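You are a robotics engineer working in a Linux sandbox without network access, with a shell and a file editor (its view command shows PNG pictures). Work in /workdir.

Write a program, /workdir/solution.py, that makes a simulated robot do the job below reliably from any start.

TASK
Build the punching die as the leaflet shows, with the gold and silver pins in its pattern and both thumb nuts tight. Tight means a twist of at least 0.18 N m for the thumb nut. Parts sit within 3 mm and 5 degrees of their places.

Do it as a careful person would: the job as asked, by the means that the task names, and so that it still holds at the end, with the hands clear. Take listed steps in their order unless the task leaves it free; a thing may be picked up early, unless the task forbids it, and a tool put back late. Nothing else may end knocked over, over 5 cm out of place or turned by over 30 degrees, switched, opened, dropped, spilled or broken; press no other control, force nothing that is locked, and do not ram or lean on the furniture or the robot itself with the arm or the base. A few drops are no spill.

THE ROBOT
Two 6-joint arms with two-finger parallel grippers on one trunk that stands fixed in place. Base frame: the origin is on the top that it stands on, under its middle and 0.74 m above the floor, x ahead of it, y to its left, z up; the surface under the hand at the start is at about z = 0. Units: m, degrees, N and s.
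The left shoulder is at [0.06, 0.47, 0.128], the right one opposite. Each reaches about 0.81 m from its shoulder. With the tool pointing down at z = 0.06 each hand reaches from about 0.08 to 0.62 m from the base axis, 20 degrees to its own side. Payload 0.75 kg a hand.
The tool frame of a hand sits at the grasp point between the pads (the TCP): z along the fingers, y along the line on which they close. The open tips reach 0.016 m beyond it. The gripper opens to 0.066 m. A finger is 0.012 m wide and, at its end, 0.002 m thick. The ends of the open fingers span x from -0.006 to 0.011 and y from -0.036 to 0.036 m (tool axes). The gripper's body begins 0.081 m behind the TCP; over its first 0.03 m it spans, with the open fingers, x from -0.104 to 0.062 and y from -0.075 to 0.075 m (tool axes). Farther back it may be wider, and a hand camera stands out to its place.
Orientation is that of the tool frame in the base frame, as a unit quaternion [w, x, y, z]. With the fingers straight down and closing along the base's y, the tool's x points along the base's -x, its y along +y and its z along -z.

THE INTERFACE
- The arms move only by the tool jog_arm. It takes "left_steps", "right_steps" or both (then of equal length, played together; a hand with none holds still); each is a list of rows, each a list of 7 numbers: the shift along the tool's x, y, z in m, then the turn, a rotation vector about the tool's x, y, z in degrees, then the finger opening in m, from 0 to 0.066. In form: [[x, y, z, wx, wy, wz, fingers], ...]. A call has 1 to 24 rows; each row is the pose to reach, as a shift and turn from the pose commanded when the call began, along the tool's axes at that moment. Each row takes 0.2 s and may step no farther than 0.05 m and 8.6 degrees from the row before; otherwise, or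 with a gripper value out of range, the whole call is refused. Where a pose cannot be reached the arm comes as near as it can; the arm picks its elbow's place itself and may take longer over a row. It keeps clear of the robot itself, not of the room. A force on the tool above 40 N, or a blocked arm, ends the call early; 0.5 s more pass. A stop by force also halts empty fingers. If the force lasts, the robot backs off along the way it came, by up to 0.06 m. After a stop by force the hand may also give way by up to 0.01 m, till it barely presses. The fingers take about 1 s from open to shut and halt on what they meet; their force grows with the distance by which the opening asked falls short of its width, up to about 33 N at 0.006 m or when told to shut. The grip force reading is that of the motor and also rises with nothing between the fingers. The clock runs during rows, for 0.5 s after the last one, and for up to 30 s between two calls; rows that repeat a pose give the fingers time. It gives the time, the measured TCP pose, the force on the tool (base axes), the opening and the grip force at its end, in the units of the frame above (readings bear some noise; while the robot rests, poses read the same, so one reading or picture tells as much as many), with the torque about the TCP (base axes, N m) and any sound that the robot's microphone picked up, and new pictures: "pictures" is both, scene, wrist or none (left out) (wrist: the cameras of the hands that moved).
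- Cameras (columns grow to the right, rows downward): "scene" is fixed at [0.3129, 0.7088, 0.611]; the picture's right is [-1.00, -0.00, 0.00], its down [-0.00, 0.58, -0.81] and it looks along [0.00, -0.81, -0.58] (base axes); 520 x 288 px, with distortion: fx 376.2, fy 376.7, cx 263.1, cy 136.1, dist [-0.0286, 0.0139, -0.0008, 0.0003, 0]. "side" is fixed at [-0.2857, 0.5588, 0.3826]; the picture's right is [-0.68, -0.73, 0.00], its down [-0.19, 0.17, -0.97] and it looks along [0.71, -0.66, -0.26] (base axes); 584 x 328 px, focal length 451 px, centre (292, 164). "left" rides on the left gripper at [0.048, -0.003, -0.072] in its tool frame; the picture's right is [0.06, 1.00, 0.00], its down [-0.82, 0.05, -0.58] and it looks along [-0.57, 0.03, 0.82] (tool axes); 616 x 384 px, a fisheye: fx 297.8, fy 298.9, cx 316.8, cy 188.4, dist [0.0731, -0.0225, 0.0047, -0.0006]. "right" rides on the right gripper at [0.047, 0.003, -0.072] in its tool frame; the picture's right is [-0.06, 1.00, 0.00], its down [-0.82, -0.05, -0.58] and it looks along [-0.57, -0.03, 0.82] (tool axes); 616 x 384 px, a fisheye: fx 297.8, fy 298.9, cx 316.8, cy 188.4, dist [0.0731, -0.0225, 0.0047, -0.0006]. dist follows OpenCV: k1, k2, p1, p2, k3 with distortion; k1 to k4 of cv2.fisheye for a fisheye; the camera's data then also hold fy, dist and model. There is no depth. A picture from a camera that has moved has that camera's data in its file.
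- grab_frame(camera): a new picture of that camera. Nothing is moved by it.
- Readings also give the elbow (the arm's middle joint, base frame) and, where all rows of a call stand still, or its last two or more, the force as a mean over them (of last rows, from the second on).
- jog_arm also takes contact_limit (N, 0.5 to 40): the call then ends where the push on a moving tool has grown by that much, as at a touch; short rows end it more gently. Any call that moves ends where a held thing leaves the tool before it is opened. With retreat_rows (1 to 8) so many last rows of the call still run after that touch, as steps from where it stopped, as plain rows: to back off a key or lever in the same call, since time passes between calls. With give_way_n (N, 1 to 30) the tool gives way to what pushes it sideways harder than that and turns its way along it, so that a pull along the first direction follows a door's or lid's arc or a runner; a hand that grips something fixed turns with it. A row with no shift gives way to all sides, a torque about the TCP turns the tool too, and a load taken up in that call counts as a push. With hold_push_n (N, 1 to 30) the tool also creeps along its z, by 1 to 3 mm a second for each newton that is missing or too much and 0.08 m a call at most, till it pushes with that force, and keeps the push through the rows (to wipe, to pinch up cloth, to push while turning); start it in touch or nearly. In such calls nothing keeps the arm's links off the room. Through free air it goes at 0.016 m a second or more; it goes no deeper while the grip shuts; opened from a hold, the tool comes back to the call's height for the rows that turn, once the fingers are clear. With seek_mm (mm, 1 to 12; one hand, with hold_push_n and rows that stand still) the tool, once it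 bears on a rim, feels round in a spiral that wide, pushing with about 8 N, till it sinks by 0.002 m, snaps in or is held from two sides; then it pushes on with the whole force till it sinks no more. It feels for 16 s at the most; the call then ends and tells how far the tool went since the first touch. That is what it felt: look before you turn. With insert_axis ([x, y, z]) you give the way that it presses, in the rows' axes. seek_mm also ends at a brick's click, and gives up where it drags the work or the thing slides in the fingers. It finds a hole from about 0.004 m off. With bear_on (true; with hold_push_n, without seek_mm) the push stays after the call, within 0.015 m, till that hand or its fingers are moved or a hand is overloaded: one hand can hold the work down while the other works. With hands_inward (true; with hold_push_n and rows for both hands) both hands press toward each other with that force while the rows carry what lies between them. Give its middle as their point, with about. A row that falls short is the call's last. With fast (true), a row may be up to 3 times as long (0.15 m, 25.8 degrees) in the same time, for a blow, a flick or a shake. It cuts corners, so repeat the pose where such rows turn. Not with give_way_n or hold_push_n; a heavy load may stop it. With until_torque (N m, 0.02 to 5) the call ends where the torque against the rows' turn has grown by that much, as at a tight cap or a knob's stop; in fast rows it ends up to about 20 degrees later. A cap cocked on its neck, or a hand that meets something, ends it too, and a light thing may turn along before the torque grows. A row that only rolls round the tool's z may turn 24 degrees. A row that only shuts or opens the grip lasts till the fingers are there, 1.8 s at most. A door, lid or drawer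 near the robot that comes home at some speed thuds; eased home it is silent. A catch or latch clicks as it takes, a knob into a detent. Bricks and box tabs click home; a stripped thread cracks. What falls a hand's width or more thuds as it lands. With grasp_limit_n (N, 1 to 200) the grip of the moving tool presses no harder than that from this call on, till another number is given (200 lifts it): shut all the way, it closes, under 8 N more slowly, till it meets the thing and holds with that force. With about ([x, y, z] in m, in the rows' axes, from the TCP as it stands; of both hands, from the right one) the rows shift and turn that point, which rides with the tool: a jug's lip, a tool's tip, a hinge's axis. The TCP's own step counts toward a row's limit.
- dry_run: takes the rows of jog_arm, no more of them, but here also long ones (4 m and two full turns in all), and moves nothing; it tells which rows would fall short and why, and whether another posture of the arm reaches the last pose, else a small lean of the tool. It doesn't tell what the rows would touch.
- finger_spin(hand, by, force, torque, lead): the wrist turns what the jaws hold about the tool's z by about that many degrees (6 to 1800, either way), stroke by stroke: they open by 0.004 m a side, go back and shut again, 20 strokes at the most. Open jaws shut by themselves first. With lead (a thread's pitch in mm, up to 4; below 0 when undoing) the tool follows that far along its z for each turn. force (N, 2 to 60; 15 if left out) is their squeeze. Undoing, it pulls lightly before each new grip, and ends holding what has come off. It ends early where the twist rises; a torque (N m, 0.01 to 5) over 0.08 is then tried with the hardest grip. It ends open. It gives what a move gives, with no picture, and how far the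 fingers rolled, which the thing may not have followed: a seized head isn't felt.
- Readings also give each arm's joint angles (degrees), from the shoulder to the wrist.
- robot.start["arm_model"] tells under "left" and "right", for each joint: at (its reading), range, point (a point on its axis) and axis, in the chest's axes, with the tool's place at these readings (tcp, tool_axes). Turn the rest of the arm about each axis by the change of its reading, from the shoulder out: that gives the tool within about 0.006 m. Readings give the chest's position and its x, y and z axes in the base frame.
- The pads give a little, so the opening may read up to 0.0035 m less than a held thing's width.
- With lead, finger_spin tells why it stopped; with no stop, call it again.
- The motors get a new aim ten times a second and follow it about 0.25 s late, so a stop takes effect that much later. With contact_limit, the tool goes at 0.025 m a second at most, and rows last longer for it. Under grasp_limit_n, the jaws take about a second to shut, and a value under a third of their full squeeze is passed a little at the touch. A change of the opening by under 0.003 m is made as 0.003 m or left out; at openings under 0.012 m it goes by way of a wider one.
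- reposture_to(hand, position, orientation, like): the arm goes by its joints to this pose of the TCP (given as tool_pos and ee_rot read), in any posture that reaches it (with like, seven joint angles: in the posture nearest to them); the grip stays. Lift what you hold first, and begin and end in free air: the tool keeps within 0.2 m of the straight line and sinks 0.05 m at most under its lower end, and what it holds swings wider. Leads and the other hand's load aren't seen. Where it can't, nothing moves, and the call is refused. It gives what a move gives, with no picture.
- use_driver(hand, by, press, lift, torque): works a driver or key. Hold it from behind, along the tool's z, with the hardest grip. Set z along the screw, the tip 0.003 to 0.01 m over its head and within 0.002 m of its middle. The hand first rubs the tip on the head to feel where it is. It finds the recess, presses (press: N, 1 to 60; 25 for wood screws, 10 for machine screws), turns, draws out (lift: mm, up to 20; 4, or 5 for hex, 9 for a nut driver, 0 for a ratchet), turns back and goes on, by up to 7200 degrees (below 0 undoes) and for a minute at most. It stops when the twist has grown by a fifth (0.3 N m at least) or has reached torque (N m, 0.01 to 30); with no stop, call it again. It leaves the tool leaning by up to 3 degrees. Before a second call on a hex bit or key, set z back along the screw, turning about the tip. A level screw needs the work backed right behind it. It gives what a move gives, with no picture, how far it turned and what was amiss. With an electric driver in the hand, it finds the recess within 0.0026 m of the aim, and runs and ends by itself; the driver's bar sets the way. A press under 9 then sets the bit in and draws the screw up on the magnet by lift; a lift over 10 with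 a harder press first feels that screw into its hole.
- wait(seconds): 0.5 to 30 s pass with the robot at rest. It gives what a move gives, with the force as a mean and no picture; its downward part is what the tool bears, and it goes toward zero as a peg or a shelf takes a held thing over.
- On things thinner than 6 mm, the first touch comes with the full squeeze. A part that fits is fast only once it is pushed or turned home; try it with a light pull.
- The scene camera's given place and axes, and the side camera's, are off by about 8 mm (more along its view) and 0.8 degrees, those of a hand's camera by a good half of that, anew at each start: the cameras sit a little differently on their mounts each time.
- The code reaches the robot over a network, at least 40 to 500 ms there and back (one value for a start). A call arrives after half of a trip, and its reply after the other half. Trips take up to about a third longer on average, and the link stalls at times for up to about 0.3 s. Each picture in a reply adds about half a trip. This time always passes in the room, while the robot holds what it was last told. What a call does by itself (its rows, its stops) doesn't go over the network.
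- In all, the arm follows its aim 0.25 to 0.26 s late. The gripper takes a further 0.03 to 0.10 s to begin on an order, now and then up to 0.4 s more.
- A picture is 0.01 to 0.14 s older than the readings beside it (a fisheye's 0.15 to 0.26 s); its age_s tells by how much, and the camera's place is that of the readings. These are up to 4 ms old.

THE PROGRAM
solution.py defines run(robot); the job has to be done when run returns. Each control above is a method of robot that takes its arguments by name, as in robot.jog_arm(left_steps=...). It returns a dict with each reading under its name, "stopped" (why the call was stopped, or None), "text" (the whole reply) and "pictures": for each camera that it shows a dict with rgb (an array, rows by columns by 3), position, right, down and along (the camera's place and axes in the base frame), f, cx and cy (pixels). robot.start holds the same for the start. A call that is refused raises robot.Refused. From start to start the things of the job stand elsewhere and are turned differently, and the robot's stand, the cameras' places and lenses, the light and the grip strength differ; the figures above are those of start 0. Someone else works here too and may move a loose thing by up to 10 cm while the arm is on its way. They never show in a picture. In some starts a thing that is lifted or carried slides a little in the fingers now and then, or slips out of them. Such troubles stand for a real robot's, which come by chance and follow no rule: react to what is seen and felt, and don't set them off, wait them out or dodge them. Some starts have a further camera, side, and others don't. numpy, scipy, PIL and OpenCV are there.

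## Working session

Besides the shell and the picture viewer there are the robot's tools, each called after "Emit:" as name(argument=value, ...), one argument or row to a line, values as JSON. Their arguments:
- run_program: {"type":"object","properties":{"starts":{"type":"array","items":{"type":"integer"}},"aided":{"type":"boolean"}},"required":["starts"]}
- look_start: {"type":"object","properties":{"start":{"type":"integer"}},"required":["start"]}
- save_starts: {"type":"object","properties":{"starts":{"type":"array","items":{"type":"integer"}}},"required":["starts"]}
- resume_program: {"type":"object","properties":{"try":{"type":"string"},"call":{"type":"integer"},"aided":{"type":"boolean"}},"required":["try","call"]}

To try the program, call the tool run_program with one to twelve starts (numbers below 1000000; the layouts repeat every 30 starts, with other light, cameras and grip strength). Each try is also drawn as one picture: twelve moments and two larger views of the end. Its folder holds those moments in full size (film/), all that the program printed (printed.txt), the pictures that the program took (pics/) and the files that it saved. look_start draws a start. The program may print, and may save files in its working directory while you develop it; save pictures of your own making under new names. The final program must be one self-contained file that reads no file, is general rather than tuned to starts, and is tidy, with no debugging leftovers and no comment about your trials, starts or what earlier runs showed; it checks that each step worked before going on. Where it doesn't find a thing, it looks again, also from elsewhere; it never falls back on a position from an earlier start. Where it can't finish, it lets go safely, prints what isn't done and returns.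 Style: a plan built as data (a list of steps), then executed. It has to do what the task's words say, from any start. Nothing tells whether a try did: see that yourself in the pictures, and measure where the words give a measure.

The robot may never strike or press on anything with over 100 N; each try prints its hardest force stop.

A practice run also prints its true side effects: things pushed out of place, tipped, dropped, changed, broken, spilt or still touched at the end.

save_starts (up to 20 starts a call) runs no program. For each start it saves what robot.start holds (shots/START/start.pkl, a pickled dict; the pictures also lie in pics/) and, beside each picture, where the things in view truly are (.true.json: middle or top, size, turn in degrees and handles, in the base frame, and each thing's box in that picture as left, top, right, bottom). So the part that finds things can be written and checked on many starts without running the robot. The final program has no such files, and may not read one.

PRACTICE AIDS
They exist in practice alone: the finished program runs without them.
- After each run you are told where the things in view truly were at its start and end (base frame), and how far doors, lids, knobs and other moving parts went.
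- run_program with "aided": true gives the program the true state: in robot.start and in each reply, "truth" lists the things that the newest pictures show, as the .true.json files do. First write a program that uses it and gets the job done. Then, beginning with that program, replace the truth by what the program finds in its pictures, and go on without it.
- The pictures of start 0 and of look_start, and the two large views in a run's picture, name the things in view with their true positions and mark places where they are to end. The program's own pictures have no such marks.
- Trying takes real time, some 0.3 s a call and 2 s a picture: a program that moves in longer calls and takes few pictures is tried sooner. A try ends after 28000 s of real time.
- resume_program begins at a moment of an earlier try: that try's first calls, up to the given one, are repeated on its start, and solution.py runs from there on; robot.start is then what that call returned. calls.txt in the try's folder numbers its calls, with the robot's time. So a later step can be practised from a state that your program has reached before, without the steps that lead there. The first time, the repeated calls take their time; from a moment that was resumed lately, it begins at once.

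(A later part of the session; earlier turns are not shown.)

```bash
cd /workdir && ls && wc -l src/*.py && cat build.py && grep -n "svd" src/*.py
```

```text
build.py
dev
exp
pics
runs
shots
solution.py
src
src_v3
src_v42
start0
tools
v
  110 src/a_geom.py
  223 src/b_shape.py
  259 src/c_map.py
   61 src/d_kit.py
  235 src/e_arm.py
  606 src/f_job.py
   76 src/z_dev.py
 1570 total
#!/usr/bin/env python3
"""build.py [final] [resume RUN STEP]"""
import sys,glob,pickle,re
a=sys.argv[1:]
src=''.join(open(f).read() for f in sorted(glob.glob('/workdir/src/[a-y]_*.py')))
if 'final' in a:
    src=''.join(l for l in src.splitlines(True) if not l.rstrip().endswith('#D'))
else:
    dev=open('/workdir/src/z_dev.py').read()
    if 'resume' in a:
        run,step=a[a.index('resume')+1:][:2];r=run.split('/')+['*'];d=glob.glob(f'/workdir/runs/{int(r[0]):03d}_start{r[1]}')[0];f=open(d+'/checks.pkl','rb')
        while True:
            c=pickle.load(f)
            if c[0]==int(step): break
        if 'as' in a: c=(int(a[a.index('as')+1]),*c[1:])
        dev=dev.replace('RESUME = None',f'RESUME = {c!r}');print('resume',d.split('/')[-1],'call',c[1])
    if 'exp' in a:
        import zlib,base64
        run,n,file=a[a.index('exp')+1:][:3];r=run.split('/')+['*'];d=glob.glob(f'/workdir/runs/{int(r[0]):03d}_start{r[1]}')[0];f=open(d+'/fits.pkl','rb')
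        while True:
            e=pickle.loads(zlib.decompress(pickle.load(f)))
            if e['n']==int(n): break
        c=(-1,e['call'],base64.b64encode(zlib.compress(pickle.dumps(e['state']))))
        dev=dev.replace('RESUME = None',f'RESUME = {c!r}')+open(file).read();print('resume',d.split('/')[-1],'call',c[1])
    if 'upto' in a: dev=dev.replace('LAST = None','LAST = '+a[a.index('upto')+1])
    src+=dev
open('/workdir/solution.py','w').write(src);compile(src,'solution.py','exec')
src/c_map.py:153:            _, sizes, ways = np.linalg.svd(motion.reshape(-1, len(total)), full_matrices=False)
```

```bash
cd /workdir && cat src/a_geom.py src/b_shape.py
```

```text
"""Build the punching die of the leaflet with two soft arms and their hand cameras.

Lengths are in mm and angles in degrees; only the calls to the robot use metres.
A pose is a 4 x 4 matrix, a twist is a small shift followed by a rotation vector.
"""
import cv2
import numpy as np
from scipy.spatial.transform import Rotation

DEG = np.pi / 180


class Trouble(Exception):
    """A step cannot be finished."""


# ---------------------------------------------------------------- poses

def pose(place=(0, 0, 0), axes=np.eye(3)):
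    T = np.eye(4)
    T[:3, :3], T[:3, 3] = axes, place
    return T


def twist(x):
    return pose(x[:3], cv2.Rodrigues(np.asarray(x[3:], float) * DEG)[0])


def untwist(T):
    return np.r_[T[:3, 3], Rotation.from_matrix(T[:3, :3]).as_rotvec(degrees=True)]


def shift(x=0, y=0, z=0):
    return pose((x, y, z))


def turn(x=0, y=0, z=0):
    return twist((0, 0, 0, x, y, z))


def flat(x, y, z, yaw=0):
    return twist((x, y, z, 0, 0, yaw))


def yaw_of(T):
    return np.arctan2(T[1, 0], T[0, 0]) / DEG


def lean_of(T):
    return np.arccos(np.clip(T[2, 2], -1, 1)) / DEG


def inverse(T):
    return pose(-T[:3, :3].T @ T[:3, 3], T[:3, :3].T)


def carry(T, points):
    return np.asarray(points, float) @ T[:3, :3].T + T[:3, 3]


def adjoint(T):
    """Matrix that takes a twist of frame T to the same motion in T's parent frame."""
    A = np.zeros((6, 6))
    A[:3, :3] = A[3:, 3:] = T[:3, :3]
    A[:3, 3:] = np.cross(T[:3, 3], T[:3, :3].T).T * DEG
    return A


def between(start, end, part):
    axes = (start @ twist(untwist(inverse(start) @ end) * part))[:3, :3]
    return pose(start[:3, 3] + (end[:3, 3] - start[:3, 3]) * part, axes)


DOWN = turn(y=180)


# ---------------------------------------------------------------- the arm's links

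UPPER_ARM, FOREARM, WRIST_TO_TOOL = np.array([59.55, 0, 300]), 300, 200
LINKS = ((shift(), 2), (shift(), 1), (shift(*UPPER_ARM) @ turn(y=-90), 1),
         (shift(x=FOREARM), 0), (shift(), 1), (shift(), 0))
FLANGE = shift(x=WRIST_TO_TOOL) @ turn(y=90)
JOINT_RANGE = np.array([[-75.5, -100, 18, -170, 8, -168], [75.5, 68, 172, 170, 122, 168]])


def chain(shoulder, angles):
    """The tool's pose, and the twist that each joint gives it per degree."""
    T, twists = shift(*shoulder), []
    for (link, axis), angle in zip(LINKS, angles):
        T = T @ link @ turn(*np.eye(3)[axis] * angle)
        twists.append(np.r_[np.cross(T[:3, 3], T[:3, axis]) * DEG, T[:3, axis]])
    return T @ FLANGE, np.array(twists).T


def joint_angles(shoulder, T):
    """Angles, elbow up, that put the tool at T; None beyond the arm's length."""
    wrist = T[:3, 3] - T[:3, 2] * WRIST_TO_TOOL - shoulder
    upper, span = np.linalg.norm(UPPER_ARM), np.linalg.norm(wrist)
    if not 100 < span < upper + FOREARM:
        return None
    bend = np.arccos((span ** 2 - upper ** 2 - FOREARM ** 2) / (2 * upper * FOREARM)) / DEG
    rise = np.arccos((span ** 2 + upper ** 2 - FOREARM ** 2) / (2 * upper * span)) / DEG
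    crank = np.arctan2(UPPER_ARM[0], UPPER_ARM[2]) / DEG
    yaw = np.arctan2(wrist[1], wrist[0]) / DEG
    lift = np.arccos(wrist[2] / span) / DEG - rise - crank
    forearm = turn(z=yaw) @ turn(y=lift + bend + crank - 90)
    rest = (inverse(forearm) @ T @ inverse(FLANGE))[:3, :3]
    return np.r_[yaw, lift, bend + crank, Rotation.from_matrix(rest).as_euler('XYX', degrees=True)]


# ---------------------------------------------------------------- shapes

class Shape:
    """Points along the edges of a body.

    boxes are (length, width, bottom, top), cylinders (x, y, radius, bottom, top) and
    their chamfers at the bottom and the top,
    holes and rims (x, y, radius, height); a hole is darker than the face around it.
    lines are (start, end, count) and show from all sides.
    """

    def __init__(self, boxes=(), cylinders=(), holes=(), rims=(), lines=()):
        self.boxes = np.array([[[-a / 2, -b / 2, c], [a / 2, b / 2, d]] for a, b, c, d in boxes])
        self.cylinders, unit, rows, flanks = [], np.eye(3), [], []

        def add(points, step, face, other_face, dark=0):
            columns = [np.broadcast_to(v, points.shape) for v in (points, step, face, other_face)]
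            rows.append(np.c_[(*columns, np.full(len(points), dark))])

        def line(start, end, count, face, other_face):
            step = np.subtract(end, start) / count
            add(start + step * (np.arange(count)[:, None] + 0.5), step, face, other_face)

        def circle(x, y, radius, z):
            count = int(np.clip(radius * 3.5, 16, 40))
            angle = np.arange(count) * 2 * np.pi / count
            out = np.c_[np.cos(angle), np.sin(angle), np.zeros(count)]
            return out * radius + (x, y, z), np.cross(unit[2], out) * radius * angle[1], out

        for box in self.boxes:
            for i, j, k in ((0, 1, 2), (1, 2, 0), (2, 0, 1)):
                for u, v in ((0, 0), (0, 1), (1, 0), (1, 1)):
                    start = unit[j] * box[u, j] + unit[k] * box[v, k]
                    line(start + unit[i] * box[0, i], start + unit[i] * box[1, i],
                         int(max(3, (box[1, i] - box[0, i]) / 4)),
                         unit[j] * (2 * u - 1), unit[k] * (2 * v - 1))
        for x, y, radius, bottom, top, *chamfers in cylinders:
            for z, way, chamfer in zip((bottom, top), (-1, 1), chamfers):
                points, step, out = circle(x, y, radius, z - way * chamfer)
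                add(points, step, out, way * unit[2] + out * (chamfer > 0))
                if chamfer:
                    points, step, out = circle(x, y, radius - chamfer, z)
                    add(points, step, way * unit[2], way * unit[2] + out)
            bottom, top = bottom + chamfers[0], top - chamfers[1]
            self.cylinders.append((x, y, radius, bottom, top))
            count = int(max(3, (top - bottom) / 1.5))
            step = (top - bottom) / count
            flanks += [(x, y, radius, bottom + step * (i + 0.5), step, side)
                       for i in range(count) for side in (-1, 1)]
        for dark, circles in enumerate((rims, holes)):
            for ring in circles:
                add(*circle(*ring)[:2], unit[2], unit[2], dark)
        for start, end, count in lines:
            line(start, end, count, unit[2], -unit[2])
        self.rows, self.flanks = np.vstack(rows), np.array(flanks).reshape(-1, 6)

    def outline(self, eye):
        """Edge points that face the eye, the step to the next point, and which lie on a hole."""
        sight = eye - self.rows[:, :3]
        facing = np.maximum((sight * self.rows[:, 6:9]).sum(1), (sight * self.rows[:, 9:12]).sum(1))
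        rows = self.rows[facing > 0.18 * np.linalg.norm(sight, axis=1)]
        x, y, radius, z, step, side = self.flanks.T
        reach = np.hypot(eye[0] - x, eye[1] - y) + 1e-9
        angle = np.arctan2(eye[1] - y, eye[0] - x) + side * np.arccos(np.minimum(radius / reach, 1))
        flanks = np.c_[x + radius * np.cos(angle), y + radius * np.sin(angle), z]
        return (np.vstack([rows[:, :3], flanks]), np.vstack([rows[:, 3:6], np.outer(step, (0, 0, 1))]),
                np.r_[rows[:, 12], 0 * z] > 0)

    def hides(self, points, eye, skin=0.15):
        """Which points cannot be seen from the eye because of this shape."""
        way, hidden = eye - points, np.zeros(len(points), bool)
        way[np.abs(way) < 1e-6] = 1e-6
        for low, high in self.boxes:
            a, b = (low + skin - points) / way, (high - skin - points) / way
            enter, leave = np.minimum(a, b).max(1), np.maximum(a, b).min(1)
            hidden |= (leave > np.maximum(enter, 0)) & (enter < 1)
        for x, y, radius, bottom, top in self.cylinders:
            off, square = points[:, :2] - (x, y), (way[:, :2] ** 2).sum(1)
            middle = -(off * way[:, :2]).sum(1) / square
            half = np.sqrt(np.maximum(middle ** 2 - ((off ** 2).sum(1) - (radius - skin) ** 2) / square, 0))
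            a, b = (bottom + skin - points[:, 2]) / way[:, 2], (top - skin - points[:, 2]) / way[:, 2]
            enter = np.maximum(middle - half, np.minimum(a, b))
            leave = np.minimum(middle + half, np.maximum(a, b))
            hidden |= (leave > np.maximum(enter, 0)) & (enter < 1)
        return hidden

    def distance(self, points):
        """How far the nearest of the points is from this shape; below zero inside it."""
        gaps = [np.maximum(low - points, points - high) for low, high in self.boxes]
        gaps += [np.c_[np.hypot(*(points[:, :2] - (x, y)).T) - radius,
                       np.maximum(bottom - points[:, 2], points[:, 2] - top)]
                 for x, y, radius, bottom, top in self.cylinders]
        return min((np.linalg.norm(np.maximum(g, 0), axis=1) + np.minimum(g.max(1), 0)).min() for g in gaps)


# Corners of the finger on the +y side in the tool frame, y counted from its pad.
FINGER_TIP = np.array([3.6, 0, 16])
FINGER = FINGER_TIP + np.array([[-25.17, 5.49, -56], [-4.87, -0.1, 0], [4.87, -0.05, 0],
                                [4.87, 2.22, 0], [16.61, 26.78, -58]])


def finger_corners(opening):
    return [(FINGER + (0, opening / 2, 0)) * (1, side, 1) for side in (-1, 1)]


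def gripper_points(opening):
    """Points over the fingers, the camera and the underside of the gripper, in the tool frame."""
    up, a, b, side = (v.ravel() for v in np.meshgrid((0, 6, 14, 24, 36, 50, 62, 76, 90), (0, 0.5, 1),
                                                     (0, 0.33, 0.67, 1), (-1, 1)))
    thickness = np.interp(up, (0, 55, 62), (2.2, 26, 42))
    fingers = np.c_[-4.9 - 0.36 * up + a * (9.8 + 0.56 * up), side * (opening / 2 + b * thickness), -up]
    camera = [(x, y, -84) for x in (30, 44, 58) for y in (-21, -7, 7, 21)]
    body = [(x, y, -97) for x in np.linspace(-108, 58, 12) for y in np.linspace(-75, 75, 11)]
    return np.vstack([fingers, camera, body]) + FINGER_TIP


def finger_shape(opening):
    lines = []
    for far, tip_far, tip_near, tip_outer, near in finger_corners(opening):
        for a, b, start, end, count in ((tip_outer, near, 0.03, 0.75, 40), (tip_far, far, 0.06, 0.75, 40),
                                        (tip_near, tip_far, 0.15, 0.85, 10)):
            lines.append((a + (b - a) * start, a + (b - a) * end, count))
    return Shape(lines=lines)


# ---------------------------------------------------------------- pictures

class View:
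    """One picture of a hand's fisheye camera; free marks what the fingers leave in sight."""

    def __init__(self, picture, camera):
        self.image = picture['rgb'].astype(np.float32)
        self.height, self.width = self.image.shape[:2]
        self.focal = np.array([picture['f'], picture['fy']])
        self.centre = np.array([picture['cx'], picture['cy']])
        self.lens = np.r_[np.array(picture['dist'])[::-1], 1]
        self.camera, self.free, self.layers = camera, np.ones((self.height, self.width), bool), {}

    def project(self, points):
        """Pixels of points given in the camera's frame."""
        off = np.hypot(points[..., 0], points[..., 1]) + 1e-9
        angle = np.arctan2(off, points[..., 2])
        bent = angle * np.polyval(self.lens, np.minimum(angle, 1.5) ** 2)
        return points[..., :2] * (bent / off)[..., None] * self.focal + self.centre

    def pixels(self, points):
        return self.project(carry(inverse(self.camera.pose()), points))

    def shows(self, pixels, behind_fingers=True):
        u, v = np.moveaxis(np.round(pixels).astype(int), -1, 0)
        inside = (u > 3) & (u < self.width - 4) & (v > 3) & (v < self.height - 4)
        return inside & self.free[v * inside, u * inside] if behind_fingers else inside

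    def sample(self, pixels, image=None, smooth=cv2.INTER_LINEAR):
        return cv2.remap(self.image if image is None else image, pixels.astype(np.float32), None,
                         smooth, borderMode=cv2.BORDER_REPLICATE)

    def mask_fingers(self, opening):
        mask = np.zeros(self.free.shape, np.uint8)
        for side, corners in zip((-1, 1), finger_corners(opening)):
            corners[0] += (corners[0] - corners[1]) * 0.18
            corners[4] += (corners[3] - corners[4]) * 0.09
            rim = np.vstack([np.linspace(a, b, 8) for a, b in zip(corners, corners[1:])])
            rim = self.project(carry(inverse(self.camera.offset), rim))
            out = rim[-1, 0] + side * 900
            rim = np.vstack([rim, (out, rim[-1, 1] - 40), (out, 900), (rim[0, 0], 900)])
            cv2.fillPoly(mask, [np.round(rim).astype(np.int32)], 1)
        self.free = cv2.dilate(mask, np.ones((7, 7), np.uint8)) == 0

    def edge_layers(self, blur):
        """Strength of edges in eight directions, spread over blur pixels."""
        if not self.layers:
            smooth = cv2.GaussianBlur(self.image, (0, 0), 0.8)
            gx, gy = (cv2.Sobel(smooth, -1, i, 1 - i, scale=1 / 8) for i in (1, 0))
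            xx, xy, yy = (gx * gx).mean(2), (gx * gy).mean(2), (gy * gy).mean(2)
            self.layers[0] = []
            for angle in np.arange(8) * np.pi / 8:
                c, s = np.cos(angle), np.sin(angle)
                across = np.maximum(c * c * xx + 2 * c * s * xy + s * s * yy, 0)
                edge = np.maximum(np.sqrt(across) - 1.5 * np.sqrt(np.maximum(xx + yy - across, 0)) - 0.4, 0)
                self.layers[0].append((edge / (edge + 2.5)).astype(np.float32))
        if blur not in self.layers:
            disc = cv2.getStructuringElement(cv2.MORPH_ELLIPSE, (blur // 2 * 2 + 1,) * 2)
            layers = [cv2.GaussianBlur(cv2.dilate(e, disc), (0, 0), 0.6 * blur) for e in self.layers[0]]
            self.layers[blur] = np.pad(layers, ((0, 0), (1, 1), (1, 1)), constant_values=0.15)
        return self.layers[blur]

    def search(self, marks, motion, blurs, count=2500):
        """The x, in standard deviations, for which marks moved by motion @ x lie best on edges."""
        chance, size = np.random.default_rng(0), motion.shape[2]
        mean, spread = np.zeros(size), np.eye(size)
        layer = np.round(np.arctan2(marks.normal[:, 1], marks.normal[:, 0]) / (np.pi / 8)).astype(np.int32) % 8
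        motion, start = motion.astype(np.float32), marks.pixel.astype(np.float32) + 1.5
        weight = (marks.weight / marks.weight.sum()).astype(np.float32)
        for blur in blurs:
            layers = self.edge_layers(blur)
            trials = (mean + chance.standard_normal((count, size)) @ spread.T).astype(np.float32)
            trials[0] = mean
            u, v = (np.clip(trials @ motion[:, i].T + start[:, i], 0, limit + 1).astype(np.int32)
                    for i, limit in enumerate((self.width, self.height)))
            score = layers.ravel()[(layer * (self.height + 2) + v) * (self.width + 2) + u] @ weight
            best = trials[np.argsort(0.002 * (trials ** 2).sum(1) - score)[:count // 40]]
            mean = (best[0] + best[:8].mean(0)) / 2
            spread = np.linalg.cholesky((best - mean).T @ (best - mean) * 1.2 / len(best)
                                        + 0.03 * spread @ spread.T + 1e-8 * np.eye(size))
        return best[0].astype(float)

    def nearest_edges(self, marks, reach):
        """Distance along each mark's normal to the best edge within reach, and that edge's strength."""
        steps = np.arange(-reach - 1.5, reach + 1.6, 0.5)
        across = marks.pixel[:, None] + marks.normal[:, None] * steps[:, None]
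        along = (marks.normal[:, ::-1] * (1, -1) * np.where(marks.dark, 0.5, 1)[:, None])[:, None]
        colour = sum(self.sample(across + along * i, smooth=cv2.INTER_CUBIC) for i in (-1, 0, 1)) / 3
        slope = (colour[:, 4:] - colour[:, :-4] + colour[:, 3:-1] - colour[:, 1:-3]) / 3
        slope = np.where(marks.dark[:, None], slope.mean(2), np.sqrt((slope ** 2).mean(2)))
        before, here, after, steps = slope[:, :-2], slope[:, 1:-1], slope[:, 2:], steps[3:-3]
        peaks = np.where((here >= before) & (here > after) & (here > 1), here, 0)
        best = np.arange(len(peaks)), (np.sqrt(peaks) * np.exp(-1.4 * (steps / reach) ** 2)).argmax(1)
        curve = np.minimum(before[best] - 2 * here[best] + after[best], -1e-6)
        fine = np.clip(0.25 * (before[best] - after[best]) / curve, -0.5, 0.5)
        return steps[best[1]] + fine, peaks[best]
```

```bash
cd /workdir && cat src/c_map.py src/d_kit.py
```

```text
# ---------------------------------------------------------------- the map

class Frame:
    """A pose relative to a base frame (None is the table), with six uncertain numbers."""

    def __init__(self, world, base, offset):
        self.base, self.offset, self.index = base, offset, world.enrol(self)

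    def pose(self):
        return self.offset if self.base is None else self.base.pose() @ self.offset

    def nudge(self, x):
        self.offset = self.offset @ twist(x)

    def sway(self):
        """Twist, in the table's frame, per unit of each of the six numbers."""
        return adjoint(self.pose())

    def rides_on(self, other):
        return self is other or (self.base is not None and self.base.rides_on(other))


class Joints(Frame):
    """An arm's tool; its six numbers are the errors of the joint readings."""

    def __init__(self, world, shoulder):
        super().__init__(world, None, np.zeros(6))
        self.shoulder, self.angles = np.array(shoulder, float), np.zeros(6)

    def pose(self):
        return chain(self.shoulder, self.angles + self.offset)[0]

    def nudge(self, x):
        self.offset = self.offset + x

    def sway(self):
        return chain(self.shoulder, self.angles + self.offset)[1]


class Thing(Frame):
    """A body of some kind, with its origin under its middle.

    home is what it stood on and where, before it was picked up; torques are those that a nut has borne.
    """

    def __init__(self, world, kind, base=None, offset=shift()):
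        super().__init__(world, base, offset)
        self.kind, self.known, self.fallen, self.home, self.torques = kind, False, False, None, ()
        world.things.append(self)


class Marks:
    """The edge points of some things that a view should show, and how the map moves them."""

    def __init__(self, world, view, things):
        camera, hand = view.camera.pose(), view.camera.base
        to_camera, camera_sway, found = inverse(camera), world.sway(view.camera), []
        blockers = [(t.kind.shape, inverse(t.pose())) for t in world.things if t.known or t in things]
        for number, thing in enumerate(things):
            T = thing.pose()
            points, steps, dark = thing.kind.shape.outline(carry(inverse(T), camera[:3, 3]))
            points, steps = carry(T, points), steps @ T[:3, :3].T
            seen = np.flatnonzero(view.shows(view.pixels(points), not thing.rides_on(hand)))
            for shape, to_shape in blockers:
                seen = seen[~shape.hides(carry(to_shape, points[seen]), carry(to_shape, camera[:3, 3]))]
            points, steps = points[seen], steps[seen]
            pixel = view.project(carry(to_camera, points))
            by_shift = np.stack([view.project(carry(to_camera, points + axis * 0.01)) - pixel
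                                 for axis in np.eye(3)], 2) * 100
            by_twist = np.concatenate([by_shift, np.cross(points[:, None], by_shift) * DEG], 2)
            found.append((pixel, np.einsum('nij,nj->ni', by_shift, steps), dark[seen],
                          by_twist @ (world.sway(thing) - camera_sway), np.full(len(seen), number)))
        self.pixel, step, self.dark, self.motion, self.owner = (np.concatenate(c) for c in zip(*found))
        length = np.linalg.norm(step, axis=1) + 1e-9
        self.normal = step[:, ::-1] * (-1, 1) / length[:, None]
        self.weight = np.minimum(length / 3, 1) * np.where(self.dark, 2, 1)

    def thin(self, count):
        keep = slice(None, None, len(self.pixel) // count + 1)
        for name, values in vars(self).items():
            setattr(self, name, values[keep])
        return self


class World:
    """Where everything is and how well that is known: a Kalman filter fed with edges."""

    def __init__(self):
        self.frames, self.things, self.doubt = [], [], np.zeros((0, 0))

    def enrol(self, frame):
        self.frames.append(frame)
        self.doubt = np.pad(self.doubt, (0, 6))
        return slice(len(self.doubt) - 6, len(self.doubt))

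    def sway(self, frame):
        sway = np.zeros((6, len(self.doubt)))
        while frame is not None:
            sway[:, frame.index], frame = frame.sway(), frame.base
        return sway

    def nudge(self, x):
        for frame in self.frames:
            if x[frame.index].any():
                frame.nudge(x[frame.index])

    def save(self):
        return [(f.base, f.offset) for f in self.frames], self.doubt.copy()

    def restore(self, saved):
        for frame, (base, offset) in zip(self.frames, saved[0]):
            frame.base, frame.offset = base, offset
        self.doubt = saved[1].copy()

    def fade(self, frame, keep):
        self.doubt[frame.index] *= keep
        self.doubt[:, frame.index] *= keep

    def loosen(self, frame, sigmas, about=None):
        """Add doubt about a frame, given along its own axes or those of the pose about."""
        A = np.eye(6) if about is None else adjoint(inverse(frame.pose()) @ about)
        self.doubt[frame.index, frame.index] += A @ np.diag(np.square(sigmas)) @ A.T

    def put(self, thing, base, T, sigmas, about=None):
        """Say that a thing is at T and from now on moves with base."""
        thing.base, thing.offset, thing.known = base, T if base is None else inverse(base.pose()) @ T, True
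        self.fade(thing, 0)
        self.loosen(thing, sigmas, about)

    def root(self):
        values, vectors = np.linalg.eigh(self.doubt)
        return vectors[:, values > 1e-9] * np.sqrt(values[values > 1e-9])

    def anchor(self, view, thing, sigma):
        """Take it that a thing shows within sigma pixels of where the map has it."""
        motion = Marks(self, view, [thing]).motion
        rows = motion.reshape(-1, len(self.doubt)) @ (root := self.root())
        certainty = np.eye(root.shape[1]) + rows.T @ rows * 2 / (max(len(motion), 1) * sigma ** 2)
        self.doubt = root @ np.linalg.solve(certainty, root.T)

    def fit(self, view, things):
        """Move the map so that the things lie on the view's edges; give the share of each that does.

        The others ride on the first, so they vouch for it where they cover it up.
        """
        root = self.root()
        total = np.zeros(root.shape[1])
        for scale in (1.2, 0.25):
            marks = Marks(self, view, things).thin(450)
            if len(marks.pixel) < 12:
                return np.zeros(len(things))
            motion = marks.motion @ root * scale
            _, sizes, ways = np.linalg.svd(motion.reshape(-1, len(total)), full_matrices=False)
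            sizes /= np.sqrt(len(motion))
            if sizes[0] > 1:
                ways = ways[sizes > 0.4][:10]
                blurs = [b for b in (16, 12, 8, 8, 4, 4, 2, 2) if b <= max(sizes[0] * 0.7, 2)]
                step = view.search(marks, motion @ ways.T, blurs) @ ways * scale
                self.nudge(root @ step)
                total += step
        for reach in (4, 3, 2, 2):
            marks = Marks(self, view, things)
            if len(marks.pixel) < 12:
                return np.zeros(len(things))
            miss, strength = view.nearest_edges(marks, reach)
            rows, step = np.einsum('ni,nij->nj', marks.normal, marks.motion) @ root, 0 * total
            for _ in range(3):
                left = miss - rows @ step
                weight = marks.weight * np.minimum(strength / 10, 1) / (1 + (left * 2.5 / reach) ** 2) ** 2
                certainty = np.eye(len(total)) + rows.T @ (rows * weight[:, None])
                step = np.linalg.solve(certainty, rows.T @ (weight * miss) - total)
            self.nudge(root @ step)
            total += step
        self.doubt = root @ np.linalg.solve(certainty, root.T)
        hit = (np.abs(miss - rows @ step) < 0.9) * np.clip(strength / 2 - 0.5, 0, 1) * marks.weight
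        self.last = marks, hit, total  #D
        hits, full = (np.bincount(marks.owner * 2 + marks.dark, w, 2 * len(things)).reshape(-1, 2)
                      for w in (hit, marks.weight))
        shares = np.minimum(hits[:, 0] / (full[:, 0] + 2), (hits[:, 1] + 8) / (full[:, 1] + 8) + 0.1)
        shares[0] = max(shares[0], np.average(shares, weights=full.sum(1)))
        return shares


# ---------------------------------------------------------------- finding things

# Log ratios red : green and blue : green, counted from those of the table; glare makes them paler.
HUES = {'table': [(0, 0)], 'grey': [(0.14, 0.15)], 'wood': [(0.4, -0.18), (0.24, -0.05)],
        'blue': [(-0.22, 0.55), (-0.05, 0.4)], 'red': [(1.1, 0.1)]}
FAR_OFF = 1200                 # a small thing loses a whole point of its score this far from where it last was
CELL = 2
CELLS = np.moveaxis(np.mgrid[60:640:CELL, -580:500:CELL], 0, -1)


def colour_map(view, height):
    """For each colour, how much each cell of the work area has it (-1 to 1; 0 where unseen)."""
    pixels = view.pixels(np.dstack([CELLS, np.full(CELLS.shape[:2], height)]))
    eye = view.camera.pose()[:3, 3]
    seen = view.shows(pixels) & (np.linalg.norm(CELLS - eye[:2], axis=2) < 1.2 * eye[2])
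    if seen.sum() < 100:
        return None
    red, green, blue = np.moveaxis(np.log(view.sample(pixels, cv2.blur(view.image, (2, 2))) + 6), -1, 0)
    tone, clipped = np.dstack([red - green, blue - green]), np.log(261) - green[..., None]
    greenness = -tone[seen].sum(1)
    table = np.median(tone[seen][greenness >= np.median(greenness)], 0)

    def likeness(hue):
        lost = np.maximum(table + hue - clipped, 0)
        return 1 / (((table + hue - lost - tone) ** 2 + 0.1 * lost ** 2).sum(2) + 0.002) ** 2

    like = {name: sum(map(likeness, hues)) for name, hues in HUES.items()}
    total = sum(like.values())
    share = {name: value / total for name, value in like.items()}
    bare = share['table'] * seen
    brightness = green - cv2.blur(green * bare, (61, 61)) / (cv2.blur(bare, (61, 61)) + 1e-6)
    share['black'] = (1 - share['wood'] - share['blue'] - bare / 2) * np.clip(0.4 - brightness * 3, 0, 1)
    share['light'] = np.clip(share['grey'] * 2, 0, 1) * np.clip(0.6 + brightness * 3, 0, 1)
    return {name: ((2 * value - 1) * seen).astype(np.float32) for name, value in share.items()}


def circles(view, kind, height, near):
    """Scores and poses at which the round top of a thing of that kind may show; those near a place score higher."""
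    middles = np.c_[CELLS.reshape(-1, 2), np.full(CELLS.size // 2, height + kind.height)]
    middles = middles[view.shows(view.pixels(middles))]
    centres, layers, found = view.pixels(middles), view.edge_layers(2), []
    scores = -np.linalg.norm(middles[:, :2] - near, axis=1) / FAR_OFF
    for angle in range(0, 360, 20):
        rim = view.pixels(middles + carry(turn(z=angle), (kind.width / 2, 0, 0)))
        u, v = np.clip(rim + 1.5, 0, (view.width + 1, view.height + 1)).astype(int).T
        scores += layers[np.round(np.arctan2(*(rim - centres).T[::-1]) / (np.pi / 8)).astype(int) % 8, v, u] / 18
    while len(found) < 10 and scores.max(initial=0) > 0.3:
        best = scores.argmax()
        found.append((scores[best], shift(*middles[best, :2], height)))
        scores[np.linalg.norm(middles - middles[best], axis=1) < kind.width * 0.8] = 0
    return found


def patches(view, kind, height):
    """Poses at which a patch of the kind's size and colour lies in the view, best first."""
    colours = colour_map(view, height + kind.height)
    if colours is None:
        return []
    half = int(kind.length / 2 + 14) // CELL + 4
    x, y = (np.indices((2 * half + 1,) * 2) - half) * CELL
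    yaws, scores = np.arange(-90, 90, 3), []
    for yaw in yaws * DEG:
        along, across = x * np.cos(yaw) + y * np.sin(yaw), y * np.cos(yaw) - x * np.sin(yaw)
        outside = np.maximum(np.abs(along) - kind.length / 2, np.abs(across) - kind.width / 2)
        inner, border = outside < 0, (outside > 2) & (outside < 14)
        pattern = (inner / inner.sum() - border / border.sum()).astype(np.float32)
        scores.append(cv2.filter2D(colours[kind.colour], -1, pattern, borderType=cv2.BORDER_CONSTANT))
    best, best_yaw, poses = np.max(scores, 0), yaws[np.argmax(scores, 0)], []
    while len(poses) < 3 and best.max() > 0.5:
        cell = np.unravel_index(best.argmax(), best.shape)
        poses.append(flat(*CELLS[cell], height, best_yaw[cell]))
        taken = carry(inverse(poses[-1]), np.dstack([CELLS, 0 * best]))
        best[(np.abs(taken[..., :2]) < (kind.length * 0.7, kind.width * 0.7)).all(2)] = 0
    return poses


# ---------------------------------------------------------------- the kit

class Kind:
    """Shape, outer size and colour of a kind of thing.

    tips is how high over its underside the fingertips take it; its feet have to meet a post or a hole.
    """

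    def __init__(self, name, shape, size, colour, tips=0):
        self.name, self.shape, self.colour, self.tips = name, shape, colour, tips
        self.length, self.width, self.height = size
        self.round = self.length == self.width
        self.play = 0.6 if self.width < 15 else 1 if self.round else 1.4
        self.headings = range(0, 360, 15 if self.round else 180)
        self.feet = np.array([(x, 0, 0) for x in ((0,) if self.round else POSTS.values())])

    def fits(self, opening):
        """Whether shut fingers that read this opening can be holding such a thing."""
        return abs(opening - self.width + 1) < 3


POSTS = {'left': 121.9, 'right': -121.9}          # along the die, whose x points to the robot's left
POST_TOP, POST_STEP, PITCH = 92, 81, 1.25         # the threaded end is thinner than the post below the step
PIN_HOLES = (3.5 - np.arange(8)) * 25.4
RACK_HOLES = (3.5 - np.arange(8)) * 36


def ring_kind(name, radius, bore, height, chamfer, colour, tips, hub=0):
    shape = Shape(cylinders=[(0, 0, radius, hub, height, chamfer, chamfer)], rims=[(0, 0, bore, height - chamfer)])
    return Kind(name, shape, (2 * radius, 2 * radius, height), colour, tips)


def bar_kind(name, width, height, post_hole, pin_hole, colour, tips):
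    holes = [(x, 0, post_hole, height) for x in POSTS.values()]
    holes += [(x, 0, pin_hole, height) for x in PIN_HOLES if pin_hole]
    shape = Shape([(273.8, width, 0, height)], **{'holes' if colour == 'light' else 'rims': holes})
    return Kind(name, shape, (273.8, width, height), colour, tips)


def pin_kind(name, length, colour):
    shape = Shape(cylinders=[(0, 0, 3, 0, length - 10, 0.6, 0), (0, 0, 6.4, length - 10, length, 0, 0.6)])
    return Kind(name, shape, (12.8, 12.8, length), colour, length - 8)


DIE = Kind('die', Shape([(283.8, 72, 0, 18)], [(x, 0, 4, 18, POST_TOP, 0, 1) for x in POSTS.values()],
                        [(x, 0, 3.1, 18) for x in PIN_HOLES]), (284, 72, 18), 'grey')
TRAY = Kind('tray', Shape([(168, 108, 0, 10)]), (168, 108, 10), 'wood')
RACK = Kind('rack', Shape([(290, 48, 0, 6), (290, 32, 6, 30)]), (290, 48, 15), 'wood')
GUIDE_BAR = bar_kind('guide bar', 30, 14, 4.3, 3.3, 'light', -2)
PIN_CARRIER = bar_kind('pin carrier', 26, 8, 4.2, 3.1, 'black', -5)
PRESSURE_BAR = bar_kind('pressure bar', 23.8, 8, 4.5, 0, 'blue', -5)
SPACER = ring_kind('spacer', 12.55, 4.6, 5, 0.65, 'wood', 0.6)
BUFFER = ring_kind('buffer', 10.55, 4.55, 20, 1, 'red', 9)
NUT = ring_kind('thumb nut', 13.8, 4.2, 14, 0, 'black', 5, hub=4.3)
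GOLD_PIN, SILVER_PIN = pin_kind('gold pin', 51, 'wood'), pin_kind('silver pin', 47, 'grey')
BARS, RINGS, PINS = (GUIDE_BAR, PIN_CARRIER, PRESSURE_BAR), (SPACER, BUFFER, NUT), (GOLD_PIN, SILVER_PIN)
RAIL_TOP, RACK_FLOOR = 12, 6
ON_TRAY = [(kind, shift(x, y, z)) for kind, x, z in ((SPACER, -60, 18), (BUFFER, 0, 10), (NUT, 60, 10))
           for y in (30, -30)]
```

```bash
cd /workdir && cat src/e_arm.py
```

```text
# ---------------------------------------------------------------- the arms

CAMERA_MOUNTS = {'left': (47.4, -2.9, -71.9, -28.11, -26.41, 83.63),
                 'right': (47.6, 2.8, -71.9, -26.88, -28.55, 90.2)}
JOINT_SCATTER = np.array([0.08, 0.12, 0.18, 0.1, 0.16, 0.14])
SHOULDER, ROLL = np.eye(6)[[1, 5]]
SWING = 150                    # how far the last joint rolls either way
OPEN = 66
TRUNK = 100                    # no hand comes nearer than this to the robot's own axis


class Arm:
    """An arm with soft joints: each is told an angle that makes up for its sag and for its friction's drag."""

    def __init__(self, robot, world, name):
        self.robot, self.world, self.name = robot, world, name
        self.side = 1 if name == 'left' else -1
        self.joints = Joints(world, (60, 470 * self.side, 128))
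        self.hand = Frame(world, self.joints, shift())
        self.camera = Frame(world, self.hand, twist(CAMERA_MOUNTS[name]))
        self.sag = np.array([0, 1.28, 0.32, 0, 0, -0.05])
        self.drag = np.array([0.14, 1.18, 0.48, 0.18, 0.25, 0.2])
        self.read(robot.start)
        strays = self.effect(self.hand.pose()[:3, 3]) / np.array([[6], [6], [3]])
        certainty = np.diag(np.array([1.5, 1.3, 1.3, 2.5, 2, 2]) ** -2) + strays.T @ strays
        world.doubt[self.joints.index, self.joints.index] = np.linalg.inv(certainty)
        self.told, self.grip = self.joints.angles.copy(), OPEN
        self.in_step, self.last_look = False, None

    def read(self, reply):
        """Take in a reply; the tool's pose refines the coarse joint readings."""
        axes = Rotation.from_quat(np.roll(reply[self.name + '_ee_rot'], -1)).as_matrix()
        tool = pose(np.array(reply[self.name + '_tool_pos']) * 1000, axes)
        angles = np.delete(reply[self.name + '_joint angles'], 2) * (-self.side, 1, 1, -self.side, 1, -self.side)
        T, twists = chain(self.joints.shoulder, angles)
        effect, miss = adjoint(inverse(T)) @ twists, untwist(inverse(T) @ tool)
        self.joints.angles = angles + np.linalg.solve(effect.T @ effect + 2 * np.eye(6), effect.T @ miss)
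        self.opening = reply[self.name + '_grip_width'] * 1000
        if np.abs(miss).max() > 3: log('BAD READ', miss)  #D
        return reply

    def angles_for(self, T):
        """Joint readings at which the hand truly is at T; None if it cannot get there."""
        angles = joint_angles(self.joints.shoulder, T @ inverse(self.hand.offset))
        if angles is not None and np.hypot(*T[:2, 3]) > TRUNK:
            angles -= self.joints.offset
            if ((angles > JOINT_RANGE[0]) & (angles < JOINT_RANGE[1])).all():
                return angles
        return None

    def reach(self, T):
        angles = self.angles_for(T)
        if angles is None:
            raise Trouble(f'a place is beyond the reach of the {self.name} arm')
        return angles

    def get_in_step(self):
        """Give an absolute order, so that later relative rows start from a known pose."""
        self.told = self.joints.angles - self.sag
        T = chain(self.joints.shoulder, self.told)[0]
        x, y, z, w = Rotation.from_matrix(T[:3, :3]).as_quat().tolist()
        self.read(self.robot.reposture_to(hand=self.name, position=(T[:3, 3] / 1000).tolist(),
                                          orientation=[w, x, y, z]))
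        self.in_step = True

    def jog(self, moves, pictures='none'):
        """Send twists of the tool as the rows of one call."""
        rows = [[*(move[:3] / 1000).tolist(), *move[3:].tolist(), float(self.grip) / 1000] for move in moves]
        reply = self.read(self.robot.jog_arm(**{self.name + '_steps': rows}, pictures=pictures))
        if reply['stopped'] or 'out of reach' in reply['text']:
            self.told, self.in_step = self.joints.angles.copy(), False
            raise Trouble(f'the {self.name} arm stopped early ({reply["stopped"] or "out of reach"})')
        return reply

    def play(self, orders):
        """Go through a list of joint orders."""
        rows, before = [], self.told
        for order in orders:
            move = untwist(inverse(chain(self.joints.shoulder, before)[0]) @ chain(self.joints.shoulder, order)[0])
            count = int(max(np.linalg.norm(move[:3]) / 45, np.linalg.norm(move[3:]) / 8)) + 1
            rows.extend(np.linspace(before, order, count + 1)[1:])
            before = order
        for first in range(0, len(rows), 24):
            batch, origin = rows[first:first + 24], inverse(chain(self.joints.shoulder, self.told)[0])
            before = self.joints.angles  #D
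            self.jog([untwist(origin @ chain(self.joints.shoulder, row)[0]) for row in batch])
            reply = self.robot.last  #D
            self.told = batch[-1]
            MOVES.append(dict(hand=self.name, before=before, rows=batch, after=self.joints.angles, grip=self.grip, w=self.opening, call=self.robot.count, t=reply['time_s'], F=reply[self.name + '_ft_force'], held=[t.kind.name for t in self.world.things if t.base is self.hand]))  #D

    def follow(self, path, free=True):
        """Run along a list of joint angles; in free air, learn sag and drag from where that ends."""
        at, way, orders = self.joints.angles, np.zeros(6), []
        for angles in path:
            moves = np.abs(angles - at) > 0.03
            way, at = np.where(moves, np.sign(angles - at), way), np.where(moves, angles, at)
            orders.append(at - self.sag + way * self.drag)
        self.play(orders + orders[-1:])
        MOVES[-1].update(way=way, goal=at, free=free, sag=self.sag, drag=self.drag)  #D
        if free and self.in_step:
            lesson = np.clip(at - self.joints.angles, -0.6, 0.6) * 0.15
            self.sag, self.drag = self.sag - lesson * np.abs(way), np.clip(self.drag + lesson * way, 0.05, 2)

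    def straight(self, start, end, pace):
        """Joint angles along a straight line, about pace mm apart and closer toward its end."""
        move = untwist(inverse(start) @ end)
        count = int(max(np.linalg.norm(move[:3]) / pace, np.linalg.norm(move[3:]) / 6) * 1.3) + 1
        return [self.reach(between(start, end, part)) for part in eased(count)]

    def slide(self, goal, pace=10, free=True):
        self.follow(self.straight(self.hand.pose(), goal, pace), free)

    def raised(self, T, level):
        """T lifted to a level, and drawn toward the middle of the arm's range as far as the reach demands."""
        T = shift(z=max(level - T[2, 3], 0)) @ T
        inward = np.append((280, 360 * self.side) - T[:2, 3], 0)
        for part in np.arange(0, 1, 0.01):
            angles = self.angles_for(shift(*inward * part) @ T)
            if angles is not None and angles[2] > JOINT_RANGE[0, 2] + 10:
                return shift(*inward * part) @ T
        raise Trouble(f'the {self.name} arm cannot get over the work')

    def travel(self, goal, level):
        """Up to a level, across by the joints, and down to the goal."""
        start = self.hand.pose()
        up, over = self.raised(start, level), self.raised(goal, level)
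        path = self.straight(start, up, 20) if up[2, 3] > start[2, 3] + 2 else []
        a, b = self.angles_for(up), self.angles_for(over)
        count = int(max(np.linalg.norm((up - over)[:3, 3]) / 25, np.abs(b - a).max() / 7) * 1.3) + 1
        path += [a + (b - a) * part for part in eased(count)]
        if over[2, 3] > goal[2, 3]:
            path += self.straight(over, goal, 20)
        self.follow(path)
        if not self.in_step:
            self.get_in_step()

    def effect(self, point):
        """How a point that rides with the hand moves per degree of each joint."""
        twists = self.joints.sway()
        return twists[:3] + np.cross(twists[3:].T, point).T * DEG

    def hover(self, goal, height):
        """The pose from which a dip by that height leads to the goal."""
        arm_length = np.linalg.norm((goal[:3, 3] - self.joints.shoulder)[:2])
        angles = self.reach(goal) + self.joints.offset - SHOULDER * height / arm_length / DEG
        return chain(self.joints.shoulder, angles)[0] @ self.hand.offset

    def aim(self, goal, points, within, height, tries):
        """Hover so that a dip takes points that ride with the hand to their places at the goal.

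        The joints move in small jumps, so only those are moved that are worth their scatter.
        """
        places = carry(goal, points)
        weights = np.r_[np.tile((1, 1, 0.3), len(places)) / np.sqrt(len(places)), np.multiply((0.6, 0.6, 0.1), within)]
        for _ in range(tries):
            now = self.hand.pose()
            at, slant = carry(now, points), goal[:3, :3] @ untwist(inverse(now) @ goal)[3:]
            effect = np.vstack([*map(self.effect, at), self.joints.sway()[3:]])
            miss = np.r_[(places - at).ravel(), slant]
            fall, above = -effect[2:-3:3].mean(0), -miss[2:-3:3].mean()
            miss -= effect[:, 1] * above / fall[1]
            effect -= np.outer(effect[:, 1], fall / fall[1])
            log('  aim', miss, above)  #D
            miss, effect = miss * weights, effect * weights[:, None]
            if np.linalg.norm(miss[:-3]) < within and np.linalg.norm(miss) < 1.5 * within and above > height - 2:
                return
            scatter, best = ((effect * JOINT_SCATTER) ** 2).sum(0) * 0.3, (np.inf, None)
            for used in np.indices((2, 1, 2, 2, 2, 2)).reshape(6, -1).T:
                step = np.linalg.solve((effect * used).T @ (effect * used) + 0.02 * np.eye(6), used * (miss @ effect))
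                best = min(best, (((miss - effect @ step) ** 2).sum() + scatter @ used, step), key=lambda b: b[0])
            step = best[1]
            if not -1.5 < above - fall @ step - height < 3:
                step[1] = (above - fall @ step - height) / fall[1]
            log('     step', step)  #D
            self.follow([self.joints.angles + step])

    def dip(self, depth, slack=0.7, push=4):
        """Lower the hand by the shoulder alone: the other joints stay stuck, so it does not stray.

        Gives what is left of the depth; a hand that is held up is told to go push mm farther.
        """
        start, fall = self.joints.angles, -self.effect(self.hand.pose()[:3, 3])[2]
        order = start - self.sag + SHOULDER * self.drag
        told = np.linspace(0, depth - 2, int(abs(depth) / 3) + 2)[1:]
        while True:
            self.play([order + SHOULDER * part / fall[1] for part in (*told, told[-1])])
            left = depth - (self.joints.angles - start) @ fall
            log('  dip', depth, 'told', told[-1], 'left', left)  #D
            if left < slack or told[-1] >= depth + push:
                return left
            told = [min(told[-1] + max(left, 1), depth + push)]

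    def shake_down(self, depth):
        """Lower the hand while it sways by a few mm, so that what it holds finds its way; give how far it sank."""
        start, fall, rows = self.joints.angles, -self.effect(self.hand.pose()[:3, 3])[2], np.arange(1, 24)
        orders = start - self.sag + SHOULDER * self.drag + np.outer(rows / 23, SHOULDER * depth / fall[1])
        orders[:, 0] += 0.4 * np.sin(2 * np.pi * rows * 4 / 23)
        orders[:, 4] += 0.8 * np.sin(2 * np.pi * rows * 6 / 23)
        self.play([*orders, orders[-1]])
        return (self.joints.angles - start) @ fall

        self.grip = opening
        self.play([self.joints.angles - self.sag] * 2)

    def roll_to(self, angle):
        """Turn the last joint alone; give the torque, in N m, with which it then bears clockwise."""
        way = angle - self.told[5]
        parts = np.linspace(0, way, int(abs(way) / 22) + 2)[1:]
        reply = self.jog(np.outer([*parts, way], ROLL))
        self.told = self.told + ROLL * way
        return -np.dot(reply[self.name + '_moment'], chain(self.joints.shoulder, self.joints.angles)[0][:3, 2])

    def view(self):
        """Take a picture. The hand's unexplained error is partly new wherever it has moved."""
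        picture = self.jog([np.zeros(6)], 'wrist')['pictures'][self.name]
        now, keep = self.hand.pose(), 0
        if self.last_look is not None:
            move = untwist(inverse(self.last_look) @ now)
            keep = 0.98 * np.exp(-np.linalg.norm(move[:3]) / 400 - np.linalg.norm(move[3:]) / 150)
        self.hand.offset, self.last_look = twist(untwist(self.hand.offset) * keep), now
        self.world.fade(self.hand, keep)
        self.world.loosen(self.hand, np.sqrt(1 - keep ** 2) * np.array([1, 1, 1, 0.25, 0.25, 0.25]))
        view = View(picture, self.camera)
        view.mask_fingers(self.opening)
        view.call = self.robot.count; view.opening = self.opening  #D
        return view


def eased(count):
    """Parts of a way, with a soft start and stop."""
    parts = np.arange(1, count + 1) / count
    return parts - np.sin(2 * np.pi * parts) / (4 * np.pi)
```

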